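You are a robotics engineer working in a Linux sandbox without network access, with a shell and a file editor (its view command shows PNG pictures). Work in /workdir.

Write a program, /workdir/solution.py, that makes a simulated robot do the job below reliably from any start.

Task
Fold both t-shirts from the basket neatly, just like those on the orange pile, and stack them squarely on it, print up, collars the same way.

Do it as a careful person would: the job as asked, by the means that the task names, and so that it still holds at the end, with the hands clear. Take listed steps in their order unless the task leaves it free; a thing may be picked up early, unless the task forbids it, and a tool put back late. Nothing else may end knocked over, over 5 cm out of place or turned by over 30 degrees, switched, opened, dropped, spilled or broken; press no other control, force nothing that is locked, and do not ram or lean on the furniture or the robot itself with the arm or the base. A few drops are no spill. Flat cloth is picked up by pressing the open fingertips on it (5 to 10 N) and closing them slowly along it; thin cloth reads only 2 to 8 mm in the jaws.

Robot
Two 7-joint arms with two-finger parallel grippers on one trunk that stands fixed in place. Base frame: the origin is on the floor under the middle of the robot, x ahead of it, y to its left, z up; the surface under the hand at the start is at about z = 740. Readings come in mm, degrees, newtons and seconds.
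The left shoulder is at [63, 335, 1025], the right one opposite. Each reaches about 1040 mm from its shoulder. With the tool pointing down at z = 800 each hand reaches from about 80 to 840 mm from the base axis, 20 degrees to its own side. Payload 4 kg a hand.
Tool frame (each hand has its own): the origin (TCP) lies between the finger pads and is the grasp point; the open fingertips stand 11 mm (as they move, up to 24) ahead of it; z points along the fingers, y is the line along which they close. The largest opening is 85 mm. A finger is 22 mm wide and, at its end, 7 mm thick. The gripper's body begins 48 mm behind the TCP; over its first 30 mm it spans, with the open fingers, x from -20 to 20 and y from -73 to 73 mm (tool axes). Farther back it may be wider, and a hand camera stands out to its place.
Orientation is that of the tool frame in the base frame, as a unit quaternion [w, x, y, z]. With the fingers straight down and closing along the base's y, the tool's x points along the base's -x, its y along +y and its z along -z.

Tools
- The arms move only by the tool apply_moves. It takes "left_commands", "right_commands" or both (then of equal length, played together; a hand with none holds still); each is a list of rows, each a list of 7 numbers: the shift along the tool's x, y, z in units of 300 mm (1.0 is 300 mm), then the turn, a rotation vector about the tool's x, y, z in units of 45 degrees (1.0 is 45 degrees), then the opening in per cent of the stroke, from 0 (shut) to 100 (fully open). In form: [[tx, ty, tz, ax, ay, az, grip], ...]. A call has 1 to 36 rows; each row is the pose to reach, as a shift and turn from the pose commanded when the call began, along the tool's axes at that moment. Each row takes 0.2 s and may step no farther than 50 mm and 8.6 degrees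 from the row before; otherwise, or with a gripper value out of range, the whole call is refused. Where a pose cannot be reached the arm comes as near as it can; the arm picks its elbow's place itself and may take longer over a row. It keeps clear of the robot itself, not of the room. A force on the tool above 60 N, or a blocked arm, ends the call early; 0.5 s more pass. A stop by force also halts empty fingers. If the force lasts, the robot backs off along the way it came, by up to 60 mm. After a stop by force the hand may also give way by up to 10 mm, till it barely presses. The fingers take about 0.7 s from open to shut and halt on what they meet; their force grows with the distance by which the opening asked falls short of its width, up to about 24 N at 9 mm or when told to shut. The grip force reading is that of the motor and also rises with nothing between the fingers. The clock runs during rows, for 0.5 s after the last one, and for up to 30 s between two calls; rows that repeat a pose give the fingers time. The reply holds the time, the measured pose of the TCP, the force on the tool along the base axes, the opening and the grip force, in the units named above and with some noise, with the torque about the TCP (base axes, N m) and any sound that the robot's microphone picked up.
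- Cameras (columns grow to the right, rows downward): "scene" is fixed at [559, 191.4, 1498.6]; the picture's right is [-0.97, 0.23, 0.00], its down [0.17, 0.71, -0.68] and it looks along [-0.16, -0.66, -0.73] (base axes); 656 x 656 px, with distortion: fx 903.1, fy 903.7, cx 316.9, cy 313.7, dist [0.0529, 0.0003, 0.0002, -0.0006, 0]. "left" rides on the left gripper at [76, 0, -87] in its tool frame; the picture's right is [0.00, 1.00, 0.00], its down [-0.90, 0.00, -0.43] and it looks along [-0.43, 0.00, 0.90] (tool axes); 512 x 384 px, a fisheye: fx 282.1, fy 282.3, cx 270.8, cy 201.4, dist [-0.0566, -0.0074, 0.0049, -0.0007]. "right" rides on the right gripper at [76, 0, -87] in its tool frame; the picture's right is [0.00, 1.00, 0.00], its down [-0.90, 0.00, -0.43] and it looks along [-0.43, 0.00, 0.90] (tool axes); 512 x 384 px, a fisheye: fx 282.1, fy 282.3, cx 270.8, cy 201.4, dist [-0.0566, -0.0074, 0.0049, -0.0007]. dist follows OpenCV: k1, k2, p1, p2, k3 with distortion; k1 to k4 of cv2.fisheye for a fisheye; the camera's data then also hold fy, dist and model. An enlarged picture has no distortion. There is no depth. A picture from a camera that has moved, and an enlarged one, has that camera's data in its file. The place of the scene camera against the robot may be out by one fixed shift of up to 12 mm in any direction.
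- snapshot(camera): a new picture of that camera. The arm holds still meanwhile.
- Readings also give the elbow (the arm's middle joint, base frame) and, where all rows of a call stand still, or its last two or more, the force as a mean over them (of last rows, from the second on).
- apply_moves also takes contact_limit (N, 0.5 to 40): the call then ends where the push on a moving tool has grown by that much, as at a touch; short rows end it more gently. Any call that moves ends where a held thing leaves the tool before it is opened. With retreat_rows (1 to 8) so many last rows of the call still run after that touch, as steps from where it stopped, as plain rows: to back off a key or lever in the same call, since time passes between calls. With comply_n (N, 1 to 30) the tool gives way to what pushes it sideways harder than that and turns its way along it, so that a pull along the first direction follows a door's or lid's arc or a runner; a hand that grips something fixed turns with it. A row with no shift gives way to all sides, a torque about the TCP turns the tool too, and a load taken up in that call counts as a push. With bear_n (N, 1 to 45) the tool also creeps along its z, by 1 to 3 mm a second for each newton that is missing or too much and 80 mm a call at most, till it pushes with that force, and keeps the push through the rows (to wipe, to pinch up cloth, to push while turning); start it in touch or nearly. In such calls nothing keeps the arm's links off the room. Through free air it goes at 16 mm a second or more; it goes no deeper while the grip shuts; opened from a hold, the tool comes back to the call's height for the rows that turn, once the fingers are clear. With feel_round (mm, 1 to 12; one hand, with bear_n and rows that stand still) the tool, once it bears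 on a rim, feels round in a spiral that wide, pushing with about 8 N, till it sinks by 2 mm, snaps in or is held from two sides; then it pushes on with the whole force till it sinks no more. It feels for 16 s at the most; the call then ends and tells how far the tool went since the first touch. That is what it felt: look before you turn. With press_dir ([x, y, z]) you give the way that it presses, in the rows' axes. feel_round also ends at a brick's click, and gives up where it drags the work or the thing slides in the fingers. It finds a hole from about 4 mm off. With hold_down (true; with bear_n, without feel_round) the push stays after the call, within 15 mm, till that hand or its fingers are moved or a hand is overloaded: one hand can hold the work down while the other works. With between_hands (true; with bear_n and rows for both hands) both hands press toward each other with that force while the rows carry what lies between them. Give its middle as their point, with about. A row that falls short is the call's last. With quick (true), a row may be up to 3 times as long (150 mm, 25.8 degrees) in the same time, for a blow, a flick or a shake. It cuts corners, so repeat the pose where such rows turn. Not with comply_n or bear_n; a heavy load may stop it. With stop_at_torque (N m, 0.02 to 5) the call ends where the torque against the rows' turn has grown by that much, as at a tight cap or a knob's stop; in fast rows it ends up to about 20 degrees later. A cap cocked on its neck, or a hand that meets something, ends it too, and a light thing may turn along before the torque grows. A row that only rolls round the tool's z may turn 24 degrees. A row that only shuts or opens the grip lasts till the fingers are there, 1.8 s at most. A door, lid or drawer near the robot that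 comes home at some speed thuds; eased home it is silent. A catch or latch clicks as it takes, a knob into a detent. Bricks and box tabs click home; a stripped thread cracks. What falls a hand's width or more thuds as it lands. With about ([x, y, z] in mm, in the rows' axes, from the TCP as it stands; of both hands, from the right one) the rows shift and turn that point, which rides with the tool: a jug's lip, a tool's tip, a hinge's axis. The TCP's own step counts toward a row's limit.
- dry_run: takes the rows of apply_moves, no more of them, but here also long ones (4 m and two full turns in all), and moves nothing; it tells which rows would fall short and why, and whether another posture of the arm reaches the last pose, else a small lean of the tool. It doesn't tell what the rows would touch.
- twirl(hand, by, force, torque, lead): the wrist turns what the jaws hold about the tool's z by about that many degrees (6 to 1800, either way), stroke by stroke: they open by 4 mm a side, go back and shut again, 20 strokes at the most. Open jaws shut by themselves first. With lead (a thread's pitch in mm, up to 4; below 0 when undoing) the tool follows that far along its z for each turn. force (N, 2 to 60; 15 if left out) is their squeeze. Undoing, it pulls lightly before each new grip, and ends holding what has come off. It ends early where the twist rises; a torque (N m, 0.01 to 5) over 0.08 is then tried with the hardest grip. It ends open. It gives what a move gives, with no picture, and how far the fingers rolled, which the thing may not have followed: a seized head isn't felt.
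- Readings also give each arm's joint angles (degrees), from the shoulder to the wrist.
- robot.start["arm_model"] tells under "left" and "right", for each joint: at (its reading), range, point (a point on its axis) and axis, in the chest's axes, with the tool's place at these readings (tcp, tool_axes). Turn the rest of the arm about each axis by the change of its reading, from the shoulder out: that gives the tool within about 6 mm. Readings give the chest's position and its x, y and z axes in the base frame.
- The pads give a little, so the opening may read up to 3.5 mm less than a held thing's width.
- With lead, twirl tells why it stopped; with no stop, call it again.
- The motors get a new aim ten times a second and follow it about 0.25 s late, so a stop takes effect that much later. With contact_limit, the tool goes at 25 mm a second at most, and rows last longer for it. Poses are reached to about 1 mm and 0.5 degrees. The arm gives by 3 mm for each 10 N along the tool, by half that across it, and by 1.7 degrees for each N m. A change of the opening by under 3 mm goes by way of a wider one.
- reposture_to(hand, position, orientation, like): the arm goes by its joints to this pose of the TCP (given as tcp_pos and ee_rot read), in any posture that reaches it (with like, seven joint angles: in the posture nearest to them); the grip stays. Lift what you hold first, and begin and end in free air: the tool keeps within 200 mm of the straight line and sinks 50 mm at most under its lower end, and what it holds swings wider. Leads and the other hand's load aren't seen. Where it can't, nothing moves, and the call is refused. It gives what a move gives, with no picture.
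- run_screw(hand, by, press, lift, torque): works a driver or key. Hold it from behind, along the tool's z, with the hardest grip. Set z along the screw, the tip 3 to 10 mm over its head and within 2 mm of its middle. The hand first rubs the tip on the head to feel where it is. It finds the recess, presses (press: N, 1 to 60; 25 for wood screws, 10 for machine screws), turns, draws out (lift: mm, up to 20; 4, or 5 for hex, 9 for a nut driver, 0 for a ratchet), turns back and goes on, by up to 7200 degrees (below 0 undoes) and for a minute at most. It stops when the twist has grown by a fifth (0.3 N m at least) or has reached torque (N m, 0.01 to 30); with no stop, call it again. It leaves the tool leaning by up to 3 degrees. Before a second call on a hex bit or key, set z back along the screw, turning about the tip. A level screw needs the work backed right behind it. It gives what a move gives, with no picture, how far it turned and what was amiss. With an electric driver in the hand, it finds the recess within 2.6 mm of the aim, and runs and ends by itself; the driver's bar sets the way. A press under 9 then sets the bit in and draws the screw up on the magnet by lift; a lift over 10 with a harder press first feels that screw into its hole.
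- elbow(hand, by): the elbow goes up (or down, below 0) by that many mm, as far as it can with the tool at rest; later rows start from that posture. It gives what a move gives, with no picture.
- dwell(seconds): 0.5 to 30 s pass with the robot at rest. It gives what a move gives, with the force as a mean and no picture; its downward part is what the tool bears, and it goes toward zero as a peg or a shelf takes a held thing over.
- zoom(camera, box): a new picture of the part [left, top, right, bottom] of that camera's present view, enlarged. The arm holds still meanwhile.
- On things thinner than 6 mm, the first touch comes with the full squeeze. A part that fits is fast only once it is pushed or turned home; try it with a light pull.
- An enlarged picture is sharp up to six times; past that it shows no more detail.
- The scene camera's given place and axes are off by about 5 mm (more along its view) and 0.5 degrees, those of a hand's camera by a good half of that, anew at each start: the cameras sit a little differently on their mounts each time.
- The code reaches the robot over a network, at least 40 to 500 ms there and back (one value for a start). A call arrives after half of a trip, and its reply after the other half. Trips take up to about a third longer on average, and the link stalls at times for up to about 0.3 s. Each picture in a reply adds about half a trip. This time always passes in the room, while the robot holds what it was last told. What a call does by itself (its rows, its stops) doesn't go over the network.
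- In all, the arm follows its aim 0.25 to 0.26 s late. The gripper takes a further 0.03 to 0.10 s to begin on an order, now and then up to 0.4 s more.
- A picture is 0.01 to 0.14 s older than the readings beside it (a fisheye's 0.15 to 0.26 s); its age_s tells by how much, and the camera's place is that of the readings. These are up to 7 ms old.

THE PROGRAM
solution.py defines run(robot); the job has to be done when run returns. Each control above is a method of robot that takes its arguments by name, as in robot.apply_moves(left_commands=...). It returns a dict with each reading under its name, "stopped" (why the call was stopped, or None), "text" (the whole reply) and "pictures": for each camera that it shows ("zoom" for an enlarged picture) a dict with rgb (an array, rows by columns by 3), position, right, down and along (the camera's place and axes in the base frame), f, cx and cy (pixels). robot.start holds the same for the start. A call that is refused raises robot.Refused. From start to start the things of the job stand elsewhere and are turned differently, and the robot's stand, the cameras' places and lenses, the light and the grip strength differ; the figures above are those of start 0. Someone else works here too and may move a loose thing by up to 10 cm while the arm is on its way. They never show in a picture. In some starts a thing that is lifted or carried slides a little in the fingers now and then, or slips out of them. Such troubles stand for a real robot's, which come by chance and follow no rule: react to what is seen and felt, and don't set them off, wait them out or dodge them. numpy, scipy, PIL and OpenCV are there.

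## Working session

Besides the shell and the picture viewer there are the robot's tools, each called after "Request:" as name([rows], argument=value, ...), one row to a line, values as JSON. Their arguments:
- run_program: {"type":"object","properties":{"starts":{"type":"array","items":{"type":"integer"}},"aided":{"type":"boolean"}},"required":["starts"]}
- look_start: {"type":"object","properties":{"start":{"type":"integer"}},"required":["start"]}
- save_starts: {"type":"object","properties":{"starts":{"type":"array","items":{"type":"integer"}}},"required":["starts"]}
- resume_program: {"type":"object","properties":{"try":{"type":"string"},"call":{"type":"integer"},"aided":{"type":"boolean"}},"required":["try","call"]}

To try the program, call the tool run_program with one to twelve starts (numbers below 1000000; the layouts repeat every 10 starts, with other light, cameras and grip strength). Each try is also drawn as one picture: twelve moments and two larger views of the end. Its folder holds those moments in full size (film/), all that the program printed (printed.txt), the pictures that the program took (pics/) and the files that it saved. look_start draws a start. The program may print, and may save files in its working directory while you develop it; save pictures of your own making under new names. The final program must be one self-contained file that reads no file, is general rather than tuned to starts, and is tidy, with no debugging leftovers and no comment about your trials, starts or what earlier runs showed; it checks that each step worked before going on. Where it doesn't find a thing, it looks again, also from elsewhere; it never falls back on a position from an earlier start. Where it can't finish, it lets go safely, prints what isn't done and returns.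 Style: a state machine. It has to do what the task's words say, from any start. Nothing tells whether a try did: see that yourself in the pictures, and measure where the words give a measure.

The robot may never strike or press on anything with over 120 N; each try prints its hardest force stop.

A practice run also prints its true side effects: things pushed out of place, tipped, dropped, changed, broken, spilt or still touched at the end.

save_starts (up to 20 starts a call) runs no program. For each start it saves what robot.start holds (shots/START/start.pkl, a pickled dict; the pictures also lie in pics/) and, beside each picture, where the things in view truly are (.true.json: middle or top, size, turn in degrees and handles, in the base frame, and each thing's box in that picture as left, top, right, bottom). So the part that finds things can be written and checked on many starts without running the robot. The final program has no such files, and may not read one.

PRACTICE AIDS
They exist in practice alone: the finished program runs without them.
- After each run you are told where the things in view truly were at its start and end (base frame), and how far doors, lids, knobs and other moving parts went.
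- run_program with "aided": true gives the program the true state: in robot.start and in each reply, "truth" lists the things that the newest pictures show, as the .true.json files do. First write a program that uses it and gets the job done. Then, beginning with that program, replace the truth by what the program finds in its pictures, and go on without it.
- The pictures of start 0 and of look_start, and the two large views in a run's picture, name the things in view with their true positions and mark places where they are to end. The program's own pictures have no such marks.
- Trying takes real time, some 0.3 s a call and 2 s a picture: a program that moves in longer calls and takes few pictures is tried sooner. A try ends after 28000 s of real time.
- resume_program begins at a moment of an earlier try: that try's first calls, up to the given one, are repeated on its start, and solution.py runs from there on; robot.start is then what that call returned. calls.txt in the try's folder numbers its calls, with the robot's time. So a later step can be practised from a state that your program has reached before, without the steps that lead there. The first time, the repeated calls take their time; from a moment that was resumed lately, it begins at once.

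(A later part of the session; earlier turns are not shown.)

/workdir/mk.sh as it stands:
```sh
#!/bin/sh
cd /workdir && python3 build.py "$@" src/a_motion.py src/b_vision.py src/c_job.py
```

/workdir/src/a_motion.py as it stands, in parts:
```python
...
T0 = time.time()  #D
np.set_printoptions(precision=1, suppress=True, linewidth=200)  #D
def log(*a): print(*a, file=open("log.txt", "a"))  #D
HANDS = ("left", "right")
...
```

```bash
cd /workdir && sed -i 's/^np.set_printoptions(precision=1, suppress=True, linewidth=200)  #D/np.set_printoptions(precision=1, suppress=True, linewidth=200, legacy="1.25")  #D/; s/^def log(\*a): print(\*a, file=open("log.txt", "a"))  #D/def log(*a): print(__import__("re").sub(r"(\\.\\d\\d)\\d+|array|origin=|frame=", r"\\1", " ".join(map(str, a))), file=open("log.txt", "a"))  #D/' src/a_motion.py && ./mk.sh && (OMP_NUM_THREADS=1 python3 dev/fake.py 00 01 10 11 20 21 30 31 40 41 & OMP_NUM_THREADS=1 python3 dev/fake.py 51 60 61 70 71 80 81 90 91 22 52; wait); grep -H "plan" /tmp/fake*/log.txt | awk '$3>0.6' | cut -c1-240
```

```text
51 survey fetch stretch spread fold_side fold_side fold_in_half stack check_pile t=258 real=21
60 survey fetch stretch spread fold_side fold_side fold_in_half stack check_pile t=249 real=21
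61 survey fetch stretch spread fold_side fold_side fold_in_half stack check_pile t=250 real=22
70 survey fetch stretch spread fold_side fold_side fold_in_half stack check_pile t=252 real=26
71 survey fetch stretch spread fold_side fold_side fold_in_half stack check_pile t=252 real=25
80 survey fetch stretch spread fold_side fold_side fold_in_half stack check_pile t=253 real=24
81 survey fetch stretch spread fold_side fold_side fold_in_half stack check_pile t=254 real=24
90 survey fetch stretch spread fold_side fold_side fold_in_half stack check_pile t=250 real=24
91 survey fetch stretch spread draw_out stretch spread draw_out stretch spread fold_side fold_side fold_in_half t=386 real=43
22 survey fetch stretch spread draw_out stretch spread draw_out stretch spread draw_out stretch spread draw_out t=658 real=86
Not done: 1 of 1 shirts are not folded and stacked.
52 survey fetch stretch spread spread spread draw_out stretch spread fold_side fold_side fold_in_half stack t=403 real=46
00 survey fetch stretch spread fold_side fold_side fold_in_half stack check_pile t=250 real=21
01 survey fetch stretch spread fold_side fold_side fold_in_half stack check_pile t=252 real=22
10 survey fetch stretch spread fold_side fold_side fold_in_half stack check_pile t=251 real=23
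11 survey fetch stretch spread fold_side fold_side fold_in_half stack check_pile t=251 real=23
20 survey fetch stretch spread draw_out stretch spread draw_out stretch spread draw_out stretch spread draw_out t=658 real=81
Not done: 1 of 1 shirts are not folded and stacked.
21 survey fetch stretch spread draw_out stretch spread draw_out stretch spread draw_out stretch spread draw_out t=658 real=85
Not done: 1 of 1 shirts are not folded and stacked.
30 survey fetch stretch spread draw_out stretch spread draw_out stretch spread draw_out stretch spread draw_out t=656 real=88
Not done: 1 of 1 shirts are not folded and stacked.
31 survey fetch stretch spread draw_out stretch spread draw_out stretch spread draw_out stretch spread draw_out t=656 real=78
Not done: 1 of 1 shirts are not folded and stacked.
40 survey fetch stretch spread fold_side fold_side fold_in_half stack check_pile t=250 real=22
41 survey fetch stretch spread fold_side fold_side fold_in_half stack check_pile t=250 real=22
/tmp/fake11/log.txt:  plan 0.7 Frame(([800.,  40.]), angle=195) {'left': (([786.4, -44.1]), -58, ([212. ,  32.1,   6.2])), 'right': (([455.5, -51.1]), -119, ([-29.3,  29.9, -11. ]))}
/tmp/fake20/log.txt:  plan 2.7 Frame(([820., 100.]), angle=190) {'left': (([474.7,   8.4]), -119, ([-29.4,   5.1,  -2.7])), 'right': (([806.1,  15.8]), -58, ([31.9, 19.4, 12. ]))}
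/tmp/fake20/log.txt:  plan 8.8 Frame(([730.,  90.]), angle=115) {'left': (([806.1,  15.8]), -58, ([31.9, 23.4, -1.6])), 'right': (([474.7,   8.4]), -119, ([-29.4, -26.8,  22.6]))}
/tmp/fake20/log.txt:  plan 1.2 Frame(([410., -20.]), angle=30) {'left': (([844.6,  38.3]), -11, ([259.3,  22.5, -22. ]))}
/tmp/fake20/log.txt:  plan 2.7 Frame(([820., 100.]), angle=190) {'left': (([474.7,   8.4]), -119, ([-29.4,   5.1,  -2.7])), 'right': (([806.1,  15.8]), -58, ([31.9, 19.4, 12. ]))}
/tmp/fake20/log.txt:  plan 8.8 Frame(([730.,  90.]), angle=115) {'left': (([806.1,  15.8]), -58, ([31.9, 23.4, -1.6])), 'right': (([474.7,   8.4]), -119, ([-29.4, -26.8,  22.6]))}
/tmp/fake20/log.txt:  plan 1.2 Frame(([410., -20.]), angle=30) {'left': (([844.6,  38.3]), -11, ([259.3,  22.5, -22. ]))}
/tmp/fake20/log.txt:  plan 2.7 Frame(([820., 100.]), angle=190) {'left': (([474.7,   8.4]), -119, ([-29.4,   5.1,  -2.7])), 'right': (([806.1,  15.8]), -58, ([31.9, 19.4, 12. ]))}
/tmp/fake20/log.txt:  plan 8.8 Frame(([730.,  90.]), angle=115) {'left': (([806.1,  15.8]), -58, ([31.9, 23.4, -1.6])), 'right': (([474.7,   8.4]), -119, ([-29.4, -26.8,  22.6]))}
/tmp/fake20/log.txt:  plan 1.2 Frame(([410., -20.]), angle=30) {'left': (([844.6,  38.3]), -11, ([259.3,  22.5, -22. ]))}
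/tmp/fake20/log.txt:  plan 2.7 Frame(([820., 100.]), angle=190) {'left': (([474.7,   8.4]), -119, ([-29.4,   5.1,  -2.7])), 'right': (([806.1,  15.8]), -58, ([31.9, 19.4, 12. ]))}
/tmp/fake20/log.txt:  plan 8.8 Frame(([730.,  90.]), angle=115) {'left': (([806.1,  15.8]), -58, ([31.9, 23.4, -1.6])), 'right': (([474.7,   8.4]), -119, ([-29.4, -26.8,  22.6]))}
/tmp/fake20/log.txt:  plan 1.2 Frame(([410., -20.]), angle=30) {'left': (([844.6,  38.3]), -11, ([259.3,  22.5, -22. ]))}
/tmp/fake20/log.txt:  plan 2.7 Frame(([820., 100.]), angle=190) {'left': (([474.7,   8.4]), -119, ([-29.4,   5.1,  -2.7])), 'right': (([806.1,  15.8]), -58, ([31.9, 19.4, 12. ]))}
/tmp/fake20/log.txt:  plan 8.8 Frame(([730.,  90.]), angle=115) {'left': (([806.1,  15.8]), -58, ([31.9, 23.4, -1.6])), 'right': (([474.7,   8.4]), -119, ([-29.4, -26.8,  22.6]))}
/tmp/fake20/log.txt:  plan 1.2 Frame(([410., -20.]), angle=30) {'left': (([844.6,  38.3]), -11, ([259.3,  22.5, -22. ]))}
/tmp/fake20/log.txt:  plan 2.7 Frame(([820., 100.]), angle=190) {'left': (([474.7,   8.4]), -119, ([-29.4,   5.1,  -2.7])), 'right': (([806.1,  15.8]), -58, ([31.9, 19.4, 12. ]))}
/tmp/fake20/log.txt:  plan 8.8 Frame(([730.,  90.]), angle=115) {'left': (([806.1,  15.8]), -58, ([31.9, 23.4, -1.6])), 'right': (([474.7,   8.4]), -119, ([-29.4, -26.8,  22.6]))}
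/tmp/fake20/log.txt:  plan 1.2 Frame(([410., -20.]), angle=30) {'left': (([844.6,  38.3]), -11, ([259.3,  22.5, -22. ]))}
/tmp/fake20/log.txt:  plan 2.7 Frame(([820., 100.]), angle=190) {'left': (([474.7,   8.4]), -119, ([-29.4,   5.1,  -2.7])), 'right': (([806.1,  15.8]), -58, ([31.9, 19.4, 12. ]))}
/tmp/fake20/log.txt:  plan 8.8 Frame(([730.,  90.]), angle=115) {'left': (([806.1,  15.8]), -58, ([31.9, 23.4, -1.6])), 'right': (([474.7,   8.4]), -119, ([-29.4, -26.8,  22.6]))}
/tmp/fake20/log.txt:  plan 1.2 Frame(([410., -20.]), angle=30) {'left': (([844.6,  38.3]), -11, ([259.3,  22.5, -22. ]))}
/tmp/fake20/log.txt:  plan 2.7 Frame(([820., 100.]), angle=190) {'left': (([474.7,   8.4]), -119, ([-29.4,   5.1,  -2.7])), 'right': (([806.1,  15.8]), -58, ([31.9, 19.4, 12. ]))}
/tmp/fake20/log.txt:  plan 8.8 Frame(([730.,  90.]), angle=115) {'left': (([806.1,  15.8]), -58, ([31.9, 23.4, -1.6])), 'right': (([474.7,   8.4]), -119, ([-29.4, -26.8,  22.6]))}
/tmp/fake20/log.txt:  plan 1.2 Frame(([410., -20.]), angle=30) {'left': (([844.6,  38.3]), -11, ([259.3,  22.5, -22. ]))}
/tmp/fake20/log.txt:  plan 2.7 Frame(([820., 100.]), angle=190) {'left': (([474.7,   8.4]), -119, ([-29.4,   5.1,  -2.7])), 'right': (([806.1,  15.8]), -58, ([31.9, 19.4, 12. ]))}
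/tmp/fake20/log.txt:  plan 8.8 Frame(([730.,  90.]), angle=115) {'left': (([806.1,  15.8]), -58, ([31.9, 23.4, -1.6])), 'right': (([474.7,   8.4]), -119, ([-29.4, -26.8,  22.6]))}
/tmp/fake20/log.txt:  plan 1.2 Frame(([410., -20.]), angle=30) {'left': (([844.6,  38.3]), -11, ([259.3,  22.5, -22. ]))}
/tmp/fake21/log.txt:  plan 2.6 Frame(([820., 100.]), angle=190) {'left': (([806.1,  15.8]), -58, ([211.9,  27.8,   5.5])), 'right': (([474.7,   8.4]), -119, ([-29.4,  24.1,  -5.6]))}
/tmp/fake21/log.txt:  plan 8.8 Frame(([730.,  90.]), angle=115) {'left': (([474.7,   8.4]), -119, ([-29.4,  13.6,  -7.5])), 'right': (([806.1,  15.8]), -58, ([31.9, 19. , 11.8]))}
/tmp/fake21/log.txt:  plan 1.2 Frame(([410., -20.]), angle=30) {'left': (([844.6,  38.3]), -11, ([259.3,  22.5, -22. ]))}
/tmp/fake21/log.txt:  plan 2.6 Frame(([820., 100.]), angle=190) {'left': (([806.1,  15.8]), -58, ([211.9,  27.8,   5.5])), 'right': (([474.7,   8.4]), -119, ([-29.4,  24.1,  -5.6]))}
/tmp/fake21/log.txt:  plan 8.8 Frame(([730.,  90.]), angle=115) {'left': (([474.7,   8.4]), -119, ([-29.4,  13.6,  -7.5])), 'right': (([806.1,  15.8]), -58, ([31.9, 19. , 11.8]))}
/tmp/fake21/log.txt:  plan 1.2 Frame(([410., -20.]), angle=30) {'left': (([844.6,  38.3]), -11, ([259.3,  22.5, -22. ]))}
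/tmp/fake21/log.txt:  plan 2.6 Frame(([820., 100.]), angle=190) {'left': (([806.1,  15.8]), -58, ([211.9,  27.8,   5.5])), 'right': (([474.7,   8.4]), -119, ([-29.4,  24.1,  -5.6]))}
/tmp/fake21/log.txt:  plan 8.8 Frame(([730.,  90.]), angle=115) {'left': (([474.7,   8.4]), -119, ([-29.4,  13.6,  -7.5])), 'right': (([806.1,  15.8]), -58, ([31.9, 19. , 11.8]))}
/tmp/fake21/log.txt:  plan 1.2 Frame(([410., -20.]), angle=30) {'left': (([844.6,  38.3]), -11, ([259.3,  22.5, -22. ]))}
/tmp/fake21/log.txt:  plan 2.6 Frame(([820., 100.]), angle=190) {'left': (([806.1,  15.8]), -58, ([211.9,  27.8,   5.5])), 'right': (([474.7,   8.4]), -119, ([-29.4,  24.1,  -5.6]))}
/tmp/fake21/log.txt:  plan 8.8 Frame(([730.,  90.]), angle=115) {'left': (([474.7,   8.4]), -119, ([-29.4,  13.6,  -7.5])), 'right': (([806.1,  15.8]), -58, ([31.9, 19. , 11.8]))}
/tmp/fake21/log.txt:  plan 1.2 Frame(([410., -20.]), angle=30) {'left': (([844.6,  38.3]), -11, ([259.3,  22.5, -22. ]))}
/tmp/fake21/log.txt:  plan 2.6 Frame(([820., 100.]), angle=190) {'left': (([806.1,  15.8]), -58, ([211.9,  27.8,   5.5])), 'right': (([474.7,   8.4]), -119, ([-29.4,  24.1,  -5.6]))}
/tmp/fake21/log.txt:  plan 8.8 Frame(([730.,  90.]), angle=115) {'left': (([474.7,   8.4]), -119, ([-29.4,  13.6,  -7.5])), 'right': (([806.1,  15.8]), -58, ([31.9, 19. , 11.8]))}
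/tmp/fake21/log.txt:  plan 1.2 Frame(([410., -20.]), angle=30) {'left': (([844.6,  38.3]), -11, ([259.3,  22.5, -22. ]))}
/tmp/fake21/log.txt:  plan 2.6 Frame(([820., 100.]), angle=190) {'left': (([806.1,  15.8]), -58, ([211.9,  27.8,   5.5])), 'right': (([474.7,   8.4]), -119, ([-29.4,  24.1,  -5.6]))}
/tmp/fake21/log.txt:  plan 8.8 Frame(([730.,  90.]), angle=115) {'left': (([474.7,   8.4]), -119, ([-29.4,  13.6,  -7.5])), 'right': (([806.1,  15.8]), -58, ([31.9, 19. , 11.8]))}
/tmp/fake21/log.txt:  plan 1.2 Frame(([410., -20.]), angle=30) {'left': (([844.6,  38.3]), -11, ([259.3,  22.5, -22. ]))}
/tmp/fake21/log.txt:  plan 2.6 Frame(([820., 100.]), angle=190) {'left': (([806.1,  15.8]), -58, ([211.9,  27.8,   5.5])), 'right': (([474.7,   8.4]), -119, ([-29.4,  24.1,  -5.6]))}
/tmp/fake21/log.txt:  plan 8.8 Frame(([730.,  90.]), angle=115) {'left': (([474.7,   8.4]), -119, ([-29.4,  13.6,  -7.5])), 'right': (([806.1,  15.8]), -58, ([31.9, 19. , 11.8]))}
/tmp/fake21/log.txt:  plan 1.2 Frame(([410., -20.]), angle=30) {'left': (([844.6,  38.3]), -11, ([259.3,  22.5, -22. ]))}
/tmp/fake21/log.txt:  plan 2.6 Frame(([820., 100.]), angle=190) {'left': (([806.1,  15.8]), -58, ([211.9,  27.8,   5.5])), 'right': (([474.7,   8.4]), -119, ([-29.4,  24.1,  -5.6]))}
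/tmp/fake21/log.txt:  plan 8.8 Frame(([730.,  90.]), angle=115) {'left': (([474.7,   8.4]), -119, ([-29.4,  13.6,  -7.5])), 'right': (([806.1,  15.8]), -58, ([31.9, 19. , 11.8]))}
/tmp/fake21/log.txt:  plan 1.2 Frame(([410., -20.]), angle=30) {'left': (([844.6,  38.3]), -11, ([259.3,  22.5, -22. ]))}
/tmp/fake21/log.txt:  plan 2.6 Frame(([820., 100.]), angle=190) {'left': (([806.1,  15.8]), -58, ([211.9,  27.8,   5.5])), 'right': (([474.7,   8.4]), -119, ([-29.4,  24.1,  -5.6]))}
/tmp/fake21/log.txt:  plan 8.8 Frame(([730.,  90.]), angle=115) {'left': (([474.7,   8.4]), -119, ([-29.4,  13.6,  -7.5])), 'right': (([806.1,  15.8]), -58, ([31.9, 19. , 11.8]))}
/tmp/fake21/log.txt:  plan 1.2 Frame(([410., -20.]), angle=30) {'left': (([844.6,  38.3]), -11, ([259.3,  22.5, -22. ]))}
/tmp/fake22/log.txt:  plan 2.6 Frame(([820., 100.]), angle=190) {'left': (([806.1,  15.8]), -58, ([211.9,  27.8,   5.5])), 'right': (([474.7,   8.4]), -119, ([-29.4,  24.1,  -5.6]))}
/tmp/fake22/log.txt:  plan 8.8 Frame(([730.,  90.]), angle=115) {'left': (([474.7,   8.4]), -119, ([-29.4,  13.6,  -7.5])), 'right': (([806.1,  15.8]), -58, ([31.9, 19. , 11.8]))}
/tmp/fake22/log.txt:  plan 1.2 Frame(([410., -20.]), angle=30) {'left': (([844.6,  38.3]), -11, ([259.3,  22.5, -22. ]))}
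/tmp/fake22/log.txt:  plan 2.6 Frame(([820., 100.]), angle=190) {'left': (([806.1,  15.8]), -58, ([211.9,  27.8,   5.5])), 'right': (([474.7,   8.4]), -119, ([-29.4,  24.1,  -5.6]))}
/tmp/fake22/log.txt:  plan 8.8 Frame(([730.,  90.]), angle=115) {'left': (([474.7,   8.4]), -119, ([-29.4,  13.6,  -7.5])), 'right': (([806.1,  15.8]), -58, ([31.9, 19. , 11.8]))}
/tmp/fake22/log.txt:  plan 1.2 Frame(([410., -20.]), angle=30) {'left': (([844.6,  38.3]), -11, ([259.3,  22.5, -22. ]))}
/tmp/fake22/log.txt:  plan 2.6 Frame(([820., 100.]), angle=190) {'left': (([806.1,  15.8]), -58, ([211.9,  27.8,   5.5])), 'right': (([474.7,   8.4]), -119, ([-29.4,  24.1,  -5.6]))}
/tmp/fake22/log.txt:  plan 8.8 Frame(([730.,  90.]), angle=115) {'left': (([474.7,   8.4]), -119, ([-29.4,  13.6,  -7.5])), 'right': (([806.1,  15.8]), -58, ([31.9, 19. , 11.8]))}
/tmp/fake22/log.txt:  plan 1.2 Frame(([410., -20.]), angle=30) {'left': (([844.6,  38.3]), -11, ([259.3,  22.5, -22. ]))}
/tmp/fake22/log.txt:  plan 2.6 Frame(([820., 100.]), angle=190) {'left': (([806.1,  15.8]), -58, ([211.9,  27.8,   5.5])), 'right': (([474.7,   8.4]), -119, ([-29.4,  24.1,  -5.6]))}
/tmp/fake22/log.txt:  plan 8.8 Frame(([730.,  90.]), angle=115) {'left': (([474.7,   8.4]), -119, ([-29.4,  13.6,  -7.5])), 'right': (([806.1,  15.8]), -58, ([31.9, 19. , 11.8]))}
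/tmp/fake22/log.txt:  plan 1.2 Frame(([410., -20.]), angle=30) {'left': (([844.6,  38.3]), -11, ([259.3,  22.5, -22. ]))}
/tmp/fake22/log.txt:  plan 2.6 Frame(([820., 100.]), angle=190) {'left': (([806.1,  15.8]), -58, ([211.9,  27.8,   5.5])), 'right': (([474.7,   8.4]), -119, ([-29.4,  24.1,  -5.6]))}
/tmp/fake22/log.txt:  plan 8.8 Frame(([730.,  90.]), angle=115) {'left': (([474.7,   8.4]), -119, ([-29.4,  13.6,  -7.5])), 'right': (([806.1,  15.8]), -58, ([31.9, 19. , 11.8]))}
/tmp/fake22/log.txt:  plan 1.2 Frame(([410., -20.]), angle=30) {'left': (([844.6,  38.3]), -11, ([259.3,  22.5, -22. ]))}
/tmp/fake22/log.txt:  plan 2.6 Frame(([820., 100.]), angle=190) {'left': (([806.1,  15.8]), -58, ([211.9,  27.8,   5.5])), 'right': (([474.7,   8.4]), -119, ([-29.4,  24.1,  -5.6]))}
/tmp/fake22/log.txt:  plan 8.8 Frame(([730.,  90.]), angle=115) {'left': (([474.7,   8.4]), -119, ([-29.4,  13.6,  -7.5])), 'right': (([806.1,  15.8]), -58, ([31.9, 19. , 11.8]))}
/tmp/fake22/log.txt:  plan 1.2 Frame(([410., -20.]), angle=30) {'left': (([844.6,  38.3]), -11, ([259.3,  22.5, -22. ]))}
/tmp/fake22/log.txt:  plan 2.6 Frame(([820., 100.]), angle=190) {'left': (([806.1,  15.8]), -58, ([211.9,  27.8,   5.5])), 'right': (([474.7,   8.4]), -119, ([-29.4,  24.1,  -5.6]))}
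/tmp/fake22/log.txt:  plan 8.8 Frame(([730.,  90.]), angle=115) {'left': (([474.7,   8.4]), -119, ([-29.4,  13.6,  -7.5])), 'right': (([806.1,  15.8]), -58, ([31.9, 19. , 11.8]))}
/tmp/fake22/log.txt:  plan 1.2 Frame(([410., -20.]), angle=30) {'left': (([844.6,  38.3]), -11, ([259.3,  22.5, -22. ]))}
/tmp/fake22/log.txt:  plan 2.6 Frame(([820., 100.]), angle=190) {'left': (([806.1,  15.8]), -58, ([211.9,  27.8,   5.5])), 'right': (([474.7,   8.4]), -119, ([-29.4,  24.1,  -5.6]))}
/tmp/fake22/log.txt:  plan 8.8 Frame(([730.,  90.]), angle=115) {'left': (([474.7,   8.4]), -119, ([-29.4,  13.6,  -7.5])), 'right': (([806.1,  15.8]), -58, ([31.9, 19. , 11.8]))}
/tmp/fake22/log.txt:  plan 1.2 Frame(([410., -20.]), angle=30) {'left': (([844.6,  38.3]), -11, ([259.3,  22.5, -22. ]))}
/tmp/fake22/log.txt:  plan 2.6 Frame(([820., 100.]), angle=190) {'left': (([806.1,  15.8]), -58, ([211.9,  27.8,   5.5])), 'right': (([474.7,   8.4]), -119, ([-29.4,  24.1,  -5.6]))}
/tmp/fake22/log.txt:  plan 8.8 Frame(([730.,  90.]), angle=115) {'left': (([474.7,   8.4]), -119, ([-29.4,  13.6,  -7.5])), 'right': (([806.1,  15.8]), -58, ([31.9, 19. , 11.8]))}
/tmp/fake22/log.txt:  plan 1.2 Frame(([410., -20.]), angle=30) {'left': (([844.6,  38.3]), -11, ([259.3,  22.5, -22. ]))}
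/tmp/fake30/log.txt:  plan 7.5 Frame(([710.,  70.]), angle=175) {'left': (([ 375.7, -109.8]), -119, ([-29.4,   2. ,  -1.5])), 'right': (([ 706. , -104.1]), -58, ([32. ,  4.7,  3. ]))}
/tmp/fake30/log.txt:  plan 8.8 Frame(([630., -50.]), angle=115) {'left': (([ 706. , -104.1]), -58, ([32. , 27.8,  7.4])), 'right': (([ 375.7, -109.8]), -119, ([-29.4,  16.8,  -7.7]))}
/tmp/fake30/log.txt:  plan 7.1 Frame(([710.,  70.]), angle=175) {'left': (([ 374.8, -111.8]), -119, ([-29.3,   4.2,  -2.3])), 'right': (([ 706.2, -104.1]), -58, ([32. ,  8.8,  5.4]))}
/tmp/fake30/log.txt:  plan 8.8 Frame(([630., -50.]), angle=115) {'left': (([ 706.2, -104.1]), -58, ([32. , 28.1,  7.5])), 'right': (([ 374.8, -111.8]), -119, ([-29.3,  16.7,  -7.6]))}
/tmp/fake30/log.txt:  plan 7.1 Frame(([710.,  70.]), angle=175) {'left': (([ 374.9, -111.8]), -119, ([-29.3,   4.2,  -2.3])), 'right': (([ 706.2, -104.1]), -58, ([32. ,  8.8,  5.4]))}
/tmp/fake30/log.txt:  plan 8.8 Frame(([630., -50.]), angle=115) {'left': (([ 706.2, -104.1]), -58, ([32. , 28.1,  7.5])), 'right': (([ 374.9, -111.8]), -119, ([-29.3,  16.7,  -7.6]))}
/tmp/fake30/log.txt:  plan 7.0 Frame(([710.,  70.]), angle=175) {'left': (([ 374.9, -111.9]), -119, ([-29.3,   4.2,  -2.3])), 'right': (([ 706.2, -104.1]), -58, ([32. ,  8.8,  5.4]))}
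/tmp/fake30/log.txt:  plan 8.8 Frame(([630., -50.]), angle=115) {'left': (([ 706.2, -104.1]), -58, ([32. , 28.1,  7.5])), 'right': (([ 374.9, -111.9]), -119, ([-29.3,  16.7,  -7.6]))}
/tmp/fake30/log.txt:  plan 7.0 Frame(([710.,  70.]), angle=175) {'left': (([ 374.9, -111.9]), -119, ([-29.3,   4.2,  -2.3])), 'right': (([ 706.2, -104.1]), -58, ([32. ,  8.8,  5.4]))}
/tmp/fake30/log.txt:  plan 8.8 Frame(([630., -50.]), angle=115) {'left': (([ 706.2, -104.1]), -58, ([32. , 28.1,  7.5])), 'right': (([ 374.9, -111.9]), -119, ([-29.3,  16.7,  -7.6]))}
/tmp/fake30/log.txt:  plan 7.0 Frame(([710.,  70.]), angle=175) {'left': (([ 374.9, -111.9]), -119, ([-29.3,   4.2,  -2.3])), 'right': (([ 706.2, -104.1]), -58, ([32. ,  8.8,  5.4]))}
/tmp/fake30/log.txt:  plan 8.8 Frame(([630., -50.]), angle=115) {'left': (([ 706.2, -104.1]), -58, ([32. , 28.1,  7.5])), 'right': (([ 374.9, -111.9]), -119, ([-29.3,  16.7,  -7.6]))}
/tmp/fake30/log.txt:  plan 7.0 Frame(([710.,  70.]), angle=175) {'left': (([ 374.9, -111.9]), -119, ([-29.3,   4.2,  -2.3])), 'right': (([ 706.2, -104.1]), -58, ([32. ,  8.8,  5.4]))}
/tmp/fake30/log.txt:  plan 8.8 Frame(([630., -50.]), angle=115) {'left': (([ 706.2, -104.1]), -58, ([32. , 28.1,  7.5])), 'right': (([ 374.9, -111.9]), -119, ([-29.3,  16.7,  -7.6]))}
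/tmp/fake30/log.txt:  plan 7.0 Frame(([710.,  70.]), angle=175) {'left': (([ 374.9, -111.9]), -119, ([-29.3,   4.2,  -2.3])), 'right': (([ 706.2, -104.1]), -58, ([32. ,  8.8,  5.4]))}
/tmp/fake30/log.txt:  plan 8.8 Frame(([630., -50.]), angle=115) {'left': (([ 706.2, -104.1]), -58, ([32. , 28.1,  7.5])), 'right': (([ 374.9, -111.9]), -119, ([-29.3,  16.7,  -7.6]))}
/tmp/fake30/log.txt:  plan 7.0 Frame(([710.,  70.]), angle=175) {'left': (([ 374.9, -111.9]), -119, ([-29.3,   4.2,  -2.3])), 'right': (([ 706.2, -104.1]), -58, ([32. ,  8.8,  5.4]))}
/tmp/fake30/log.txt:  plan 8.8 Frame(([630., -50.]), angle=115) {'left': (([ 706.2, -104.1]), -58, ([32. , 28.1,  7.5])), 'right': (([ 374.9, -111.9]), -119, ([-29.3,  16.7,  -7.6]))}
/tmp/fake31/log.txt:  plan 7.6 Frame(([710.,  70.]), angle=175) {'left': (([ 706. , -104.1]), -58, ([32. , 24.1,  3.6])), 'right': (([ 375.7, -109.8]), -119, ([-29.4,   7.5,  -1.5]))}
/tmp/fake31/log.txt:  plan 8.8 Frame(([630., -50.]), angle=115) {'left': (([ 375.7, -109.8]), -119, ([-29.4,  11.1,  -6.2])), 'right': (([ 706. , -104.1]), -58, ([32. ,  2.4,  1.5]))}
/tmp/fake31/log.txt:  plan 7.6 Frame(([710.,  70.]), angle=175) {'left': (([ 706.2, -104.1]), -58, ([32. , 24.3,  3.8])), 'right': (([ 374.8, -111.8]), -119, ([-29.3,   7.3,  -1.4]))}
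/tmp/fake31/log.txt:  plan 8.8 Frame(([630., -50.]), angle=115) {'left': (([ 374.8, -111.8]), -119, ([-29.3,  11.1,  -6.2])), 'right': (([ 706.2, -104.1]), -58, ([32. ,  2.4,  1.5]))}
/tmp/fake31/log.txt:  plan 7.6 Frame(([710.,  70.]), angle=175) {'left': (([ 706.2, -104.1]), -58, ([32. , 24.3,  3.8])), 'right': (([ 374.9, -111.8]), -119, ([-29.3,   7.3,  -1.4]))}
/tmp/fake31/log.txt:  plan 8.8 Frame(([630., -50.]), angle=115) {'left': (([ 374.9, -111.8]), -119, ([-29.3,  11.1,  -6.2])), 'right': (([ 706.2, -104.1]), -58, ([32. ,  2.4,  1.5]))}
/tmp/fake31/log.txt:  plan 7.5 Frame(([710.,  70.]), angle=175) {'left': (([ 706.2, -104.1]), -58, ([32. , 24.3,  3.8])), 'right': (([ 374.9, -111.9]), -119, ([-29.3,   7.3,  -1.4]))}
/tmp/fake31/log.txt:  plan 8.8 Frame(([630., -50.]), angle=115) {'left': (([ 374.9, -111.9]), -119, ([-29.3,  11.1,  -6.2])), 'right': (([ 706.2, -104.1]), -58, ([32. ,  2.4,  1.5]))}
/tmp/fake31/log.txt:  plan 7.5 Frame(([710.,  70.]), angle=175) {'left': (([ 706.2, -104.1]), -58, ([32. , 24.3,  3.8])), 'right': (([ 374.9, -111.9]), -119, ([-29.3,   7.3,  -1.4]))}
/tmp/fake31/log.txt:  plan 8.8 Frame(([630., -50.]), angle=115) {'left': (([ 374.9, -111.9]), -119, ([-29.3,  11.1,  -6.2])), 'right': (([ 706.2, -104.1]), -58, ([32. ,  2.4,  1.5]))}
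/tmp/fake31/log.txt:  plan 7.5 Frame(([710.,  70.]), angle=175) {'left': (([ 706.2, -104.1]), -58, ([32. , 24.3,  3.8])), 'right': (([ 374.9, -111.9]), -119, ([-29.3,   7.3,  -1.4]))}
/tmp/fake31/log.txt:  plan 8.8 Frame(([630., -50.]), angle=115) {'left': (([ 374.9, -111.9]), -119, ([-29.3,  11.1,  -6.2])), 'right': (([ 706.2, -104.1]), -58, ([32. ,  2.4,  1.5]))}
/tmp/fake31/log.txt:  plan 7.5 Frame(([710.,  70.]), angle=175) {'left': (([ 706.2, -104.1]), -58, ([32. , 24.3,  3.8])), 'right': (([ 374.9, -111.9]), -119, ([-29.3,   7.3,  -1.4]))}
/tmp/fake31/log.txt:  plan 8.8 Frame(([630., -50.]), angle=115) {'left': (([ 374.9, -111.9]), -119, ([-29.3,  11.1,  -6.2])), 'right': (([ 706.2, -104.1]), -58, ([32. ,  2.4,  1.5]))}
/tmp/fake31/log.txt:  plan 7.5 Frame(([710.,  70.]), angle=175) {'left': (([ 706.2, -104.1]), -58, ([32. , 24.3,  3.8])), 'right': (([ 374.9, -111.9]), -119, ([-29.3,   7.3,  -1.4]))}
/tmp/fake31/log.txt:  plan 8.8 Frame(([630., -50.]), angle=115) {'left': (([ 374.9, -111.9]), -119, ([-29.3,  11.1,  -6.2])), 'right': (([ 706.2, -104.1]), -58, ([32. ,  2.4,  1.5]))}
/tmp/fake31/log.txt:  plan 7.5 Frame(([710.,  70.]), angle=175) {'left': (([ 706.2, -104.1]), -58, ([32. , 24.3,  3.8])), 'right': (([ 374.9, -111.9]), -119, ([-29.3,   7.3,  -1.4]))}
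/tmp/fake31/log.txt:  plan 8.8 Frame(([630., -50.]), angle=115) {'left': (([ 374.9, -111.9]), -119, ([-29.3,  11.1,  -6.2])), 'right': (([ 706.2, -104.1]), -58, ([32. ,  2.4,  1.5]))}
/tmp/fake52/log.txt:  plan 10.8 Frame(([690., -20.]), angle=195) {'left': (([ 411. , -265.8]), -134, ([-44.3,  12.8,   8.4])), 'right': (([324.5,  53.7]), 164, ([254.3,  -9.1,  -9.5]))}
/tmp/fake52/log.txt:  plan 4.2 Frame(([690., -20.]), angle=195) {'left': (([578.6, 332. ]), 84, ([354.3,   2.5,  -0.3])), 'right': (([304.8, 174.9]), 146, ([415.7,  28.3,  37.8]))}
/tmp/fake52/log.txt:  plan 4.4 Frame(([570., -40.]), angle=115) {'left': (([304.8, 174.9]), 146, ([415.7,  24.1,  24.3])), 'right': (([578.6, 332. ]), 84, ([174.3,  18.3,  20.7]))}
/tmp/fake61/log.txt:  plan 0.7 Frame(([720.,  20.]), angle=190) {'left': (([706.2, -84. ]), -58, ([212. ,  27.1,  10.2])), 'right': (([375.3, -90.8]), -119, ([-29.3,  19. ,  -9.4]))}
/tmp/fake70/log.txt:  plan 5.7 Frame(([693.8,  -1.6]), angle=164.99) {'left': (([440.7, 130.4]), 165, ([435. ,  -5.2,  -6.7])), 'right': (([408.6,  10.7]), 165, ([435. ,  11.5,  42.8]))}
/tmp/fake70/log.txt:  plan 3.9 Frame(([724.8,  -9.9]), angle=164.99) {'left': (([440.7, 130.4]), 165, ([435. ,  -1.9,   2.6])), 'right': (([408.6,  10.7]), 165, ([255. ,   9.3,  34.4]))}
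/tmp/fake70/log.txt:  plan 1.6 Frame(([755.8, -18.2]), angle=164.99) {'left': (([440.7, 130.4]), 165, ([435. ,  -1.7,   2.5])), 'right': (([408.6,  10.7]), 165, ([255. ,   9.4,  34.4]))}
/tmp/fake71/log.txt:  plan 5.7 Frame(([693.8,  -1.6]), angle=164.99) {'left': (([440.7, 130.4]), 165, ([435. ,  -5.2,  -6.7])), 'right': (([408.6,  10.7]), 165, ([435. ,  11.5,  42.8]))}
/tmp/fake71/log.txt:  plan 3.9 Frame(([724.8,  -9.9]), angle=164.99) {'left': (([440.7, 130.4]), 165, ([435. ,  -1.9,   2.6])), 'right': (([408.6,  10.7]), 165, ([255. ,   9.3,  34.4]))}
/tmp/fake71/log.txt:  plan 1.6 Frame(([755.8, -18.2]), angle=164.99) {'left': (([440.7, 130.4]), 165, ([435. ,  -1.7,   2.5])), 'right': (([408.6,  10.7]), 165, ([255. ,   9.4,  34.4]))}
/tmp/fake81/log.txt:  plan 1.0 Frame(([800.,  60.]), angle=200) {'left': (([790. ,  -0.7]), -63, ([26.9, 23.7,  1.1])), 'right': (([460.2,  19.1]), -124, ([-34.4,  35.5, -14.7]))}
/tmp/fake91/log.txt:  plan 0.9 Frame(([820., 110.]), angle=190) {'left': (([805.6,  16.8]), -58, ([32. , 29.3,  8. ])), 'right': (([474.8,   8.4]), -119, ([-29.4,  46.2, -19.4]))}
/tmp/fake91/log.txt:  plan 7.1 Frame(([690., 100.]), angle=105) {'left': (([474.8,   8.4]), -119, ([-29.4,  13.2,  -7.3])), 'right': (([805.6,  16.8]), -58, ([32. , 19. , 11.7]))}
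/tmp/fake91/log.txt:  plan 1.2 Frame(([410.,   0.]), angle=30) {'left': (([844.6,  38.1]), -10, ([259.6,  22.4, -22.6]))}
/tmp/fake91/log.txt:  plan 0.9 Frame(([820., 110.]), angle=190) {'left': (([805.6,  16.7]), -58, ([31.9, 29.2,  8. ])), 'right': (([474.8,   8.5]), -119, ([-29.4,  46.1, -19.4]))}
/tmp/fake91/log.txt:  plan 7.2 Frame(([690., 100.]), angle=105) {'left': (([474.8,   8.5]), -119, ([-29.4,  13. ,  -7.2])), 'right': (([805.6,  16.7]), -58, ([31.9, 19. , 11.7]))}
/tmp/fake91/log.txt:  plan 1.2 Frame(([410.,   0.]), angle=30) {'left': (([844.6,  38.1]), -10, ([259.6,  22.4, -22.6]))}
/tmp/fake91/log.txt:  plan 0.8 Frame(([820., 110.]), angle=190) {'left': (([805.7,  16.8]), -58, ([32. , 29.1,  7.9])), 'right': (([474.9,   8.3]), -119, ([-29.3,  40.4, -15.6]))}
```

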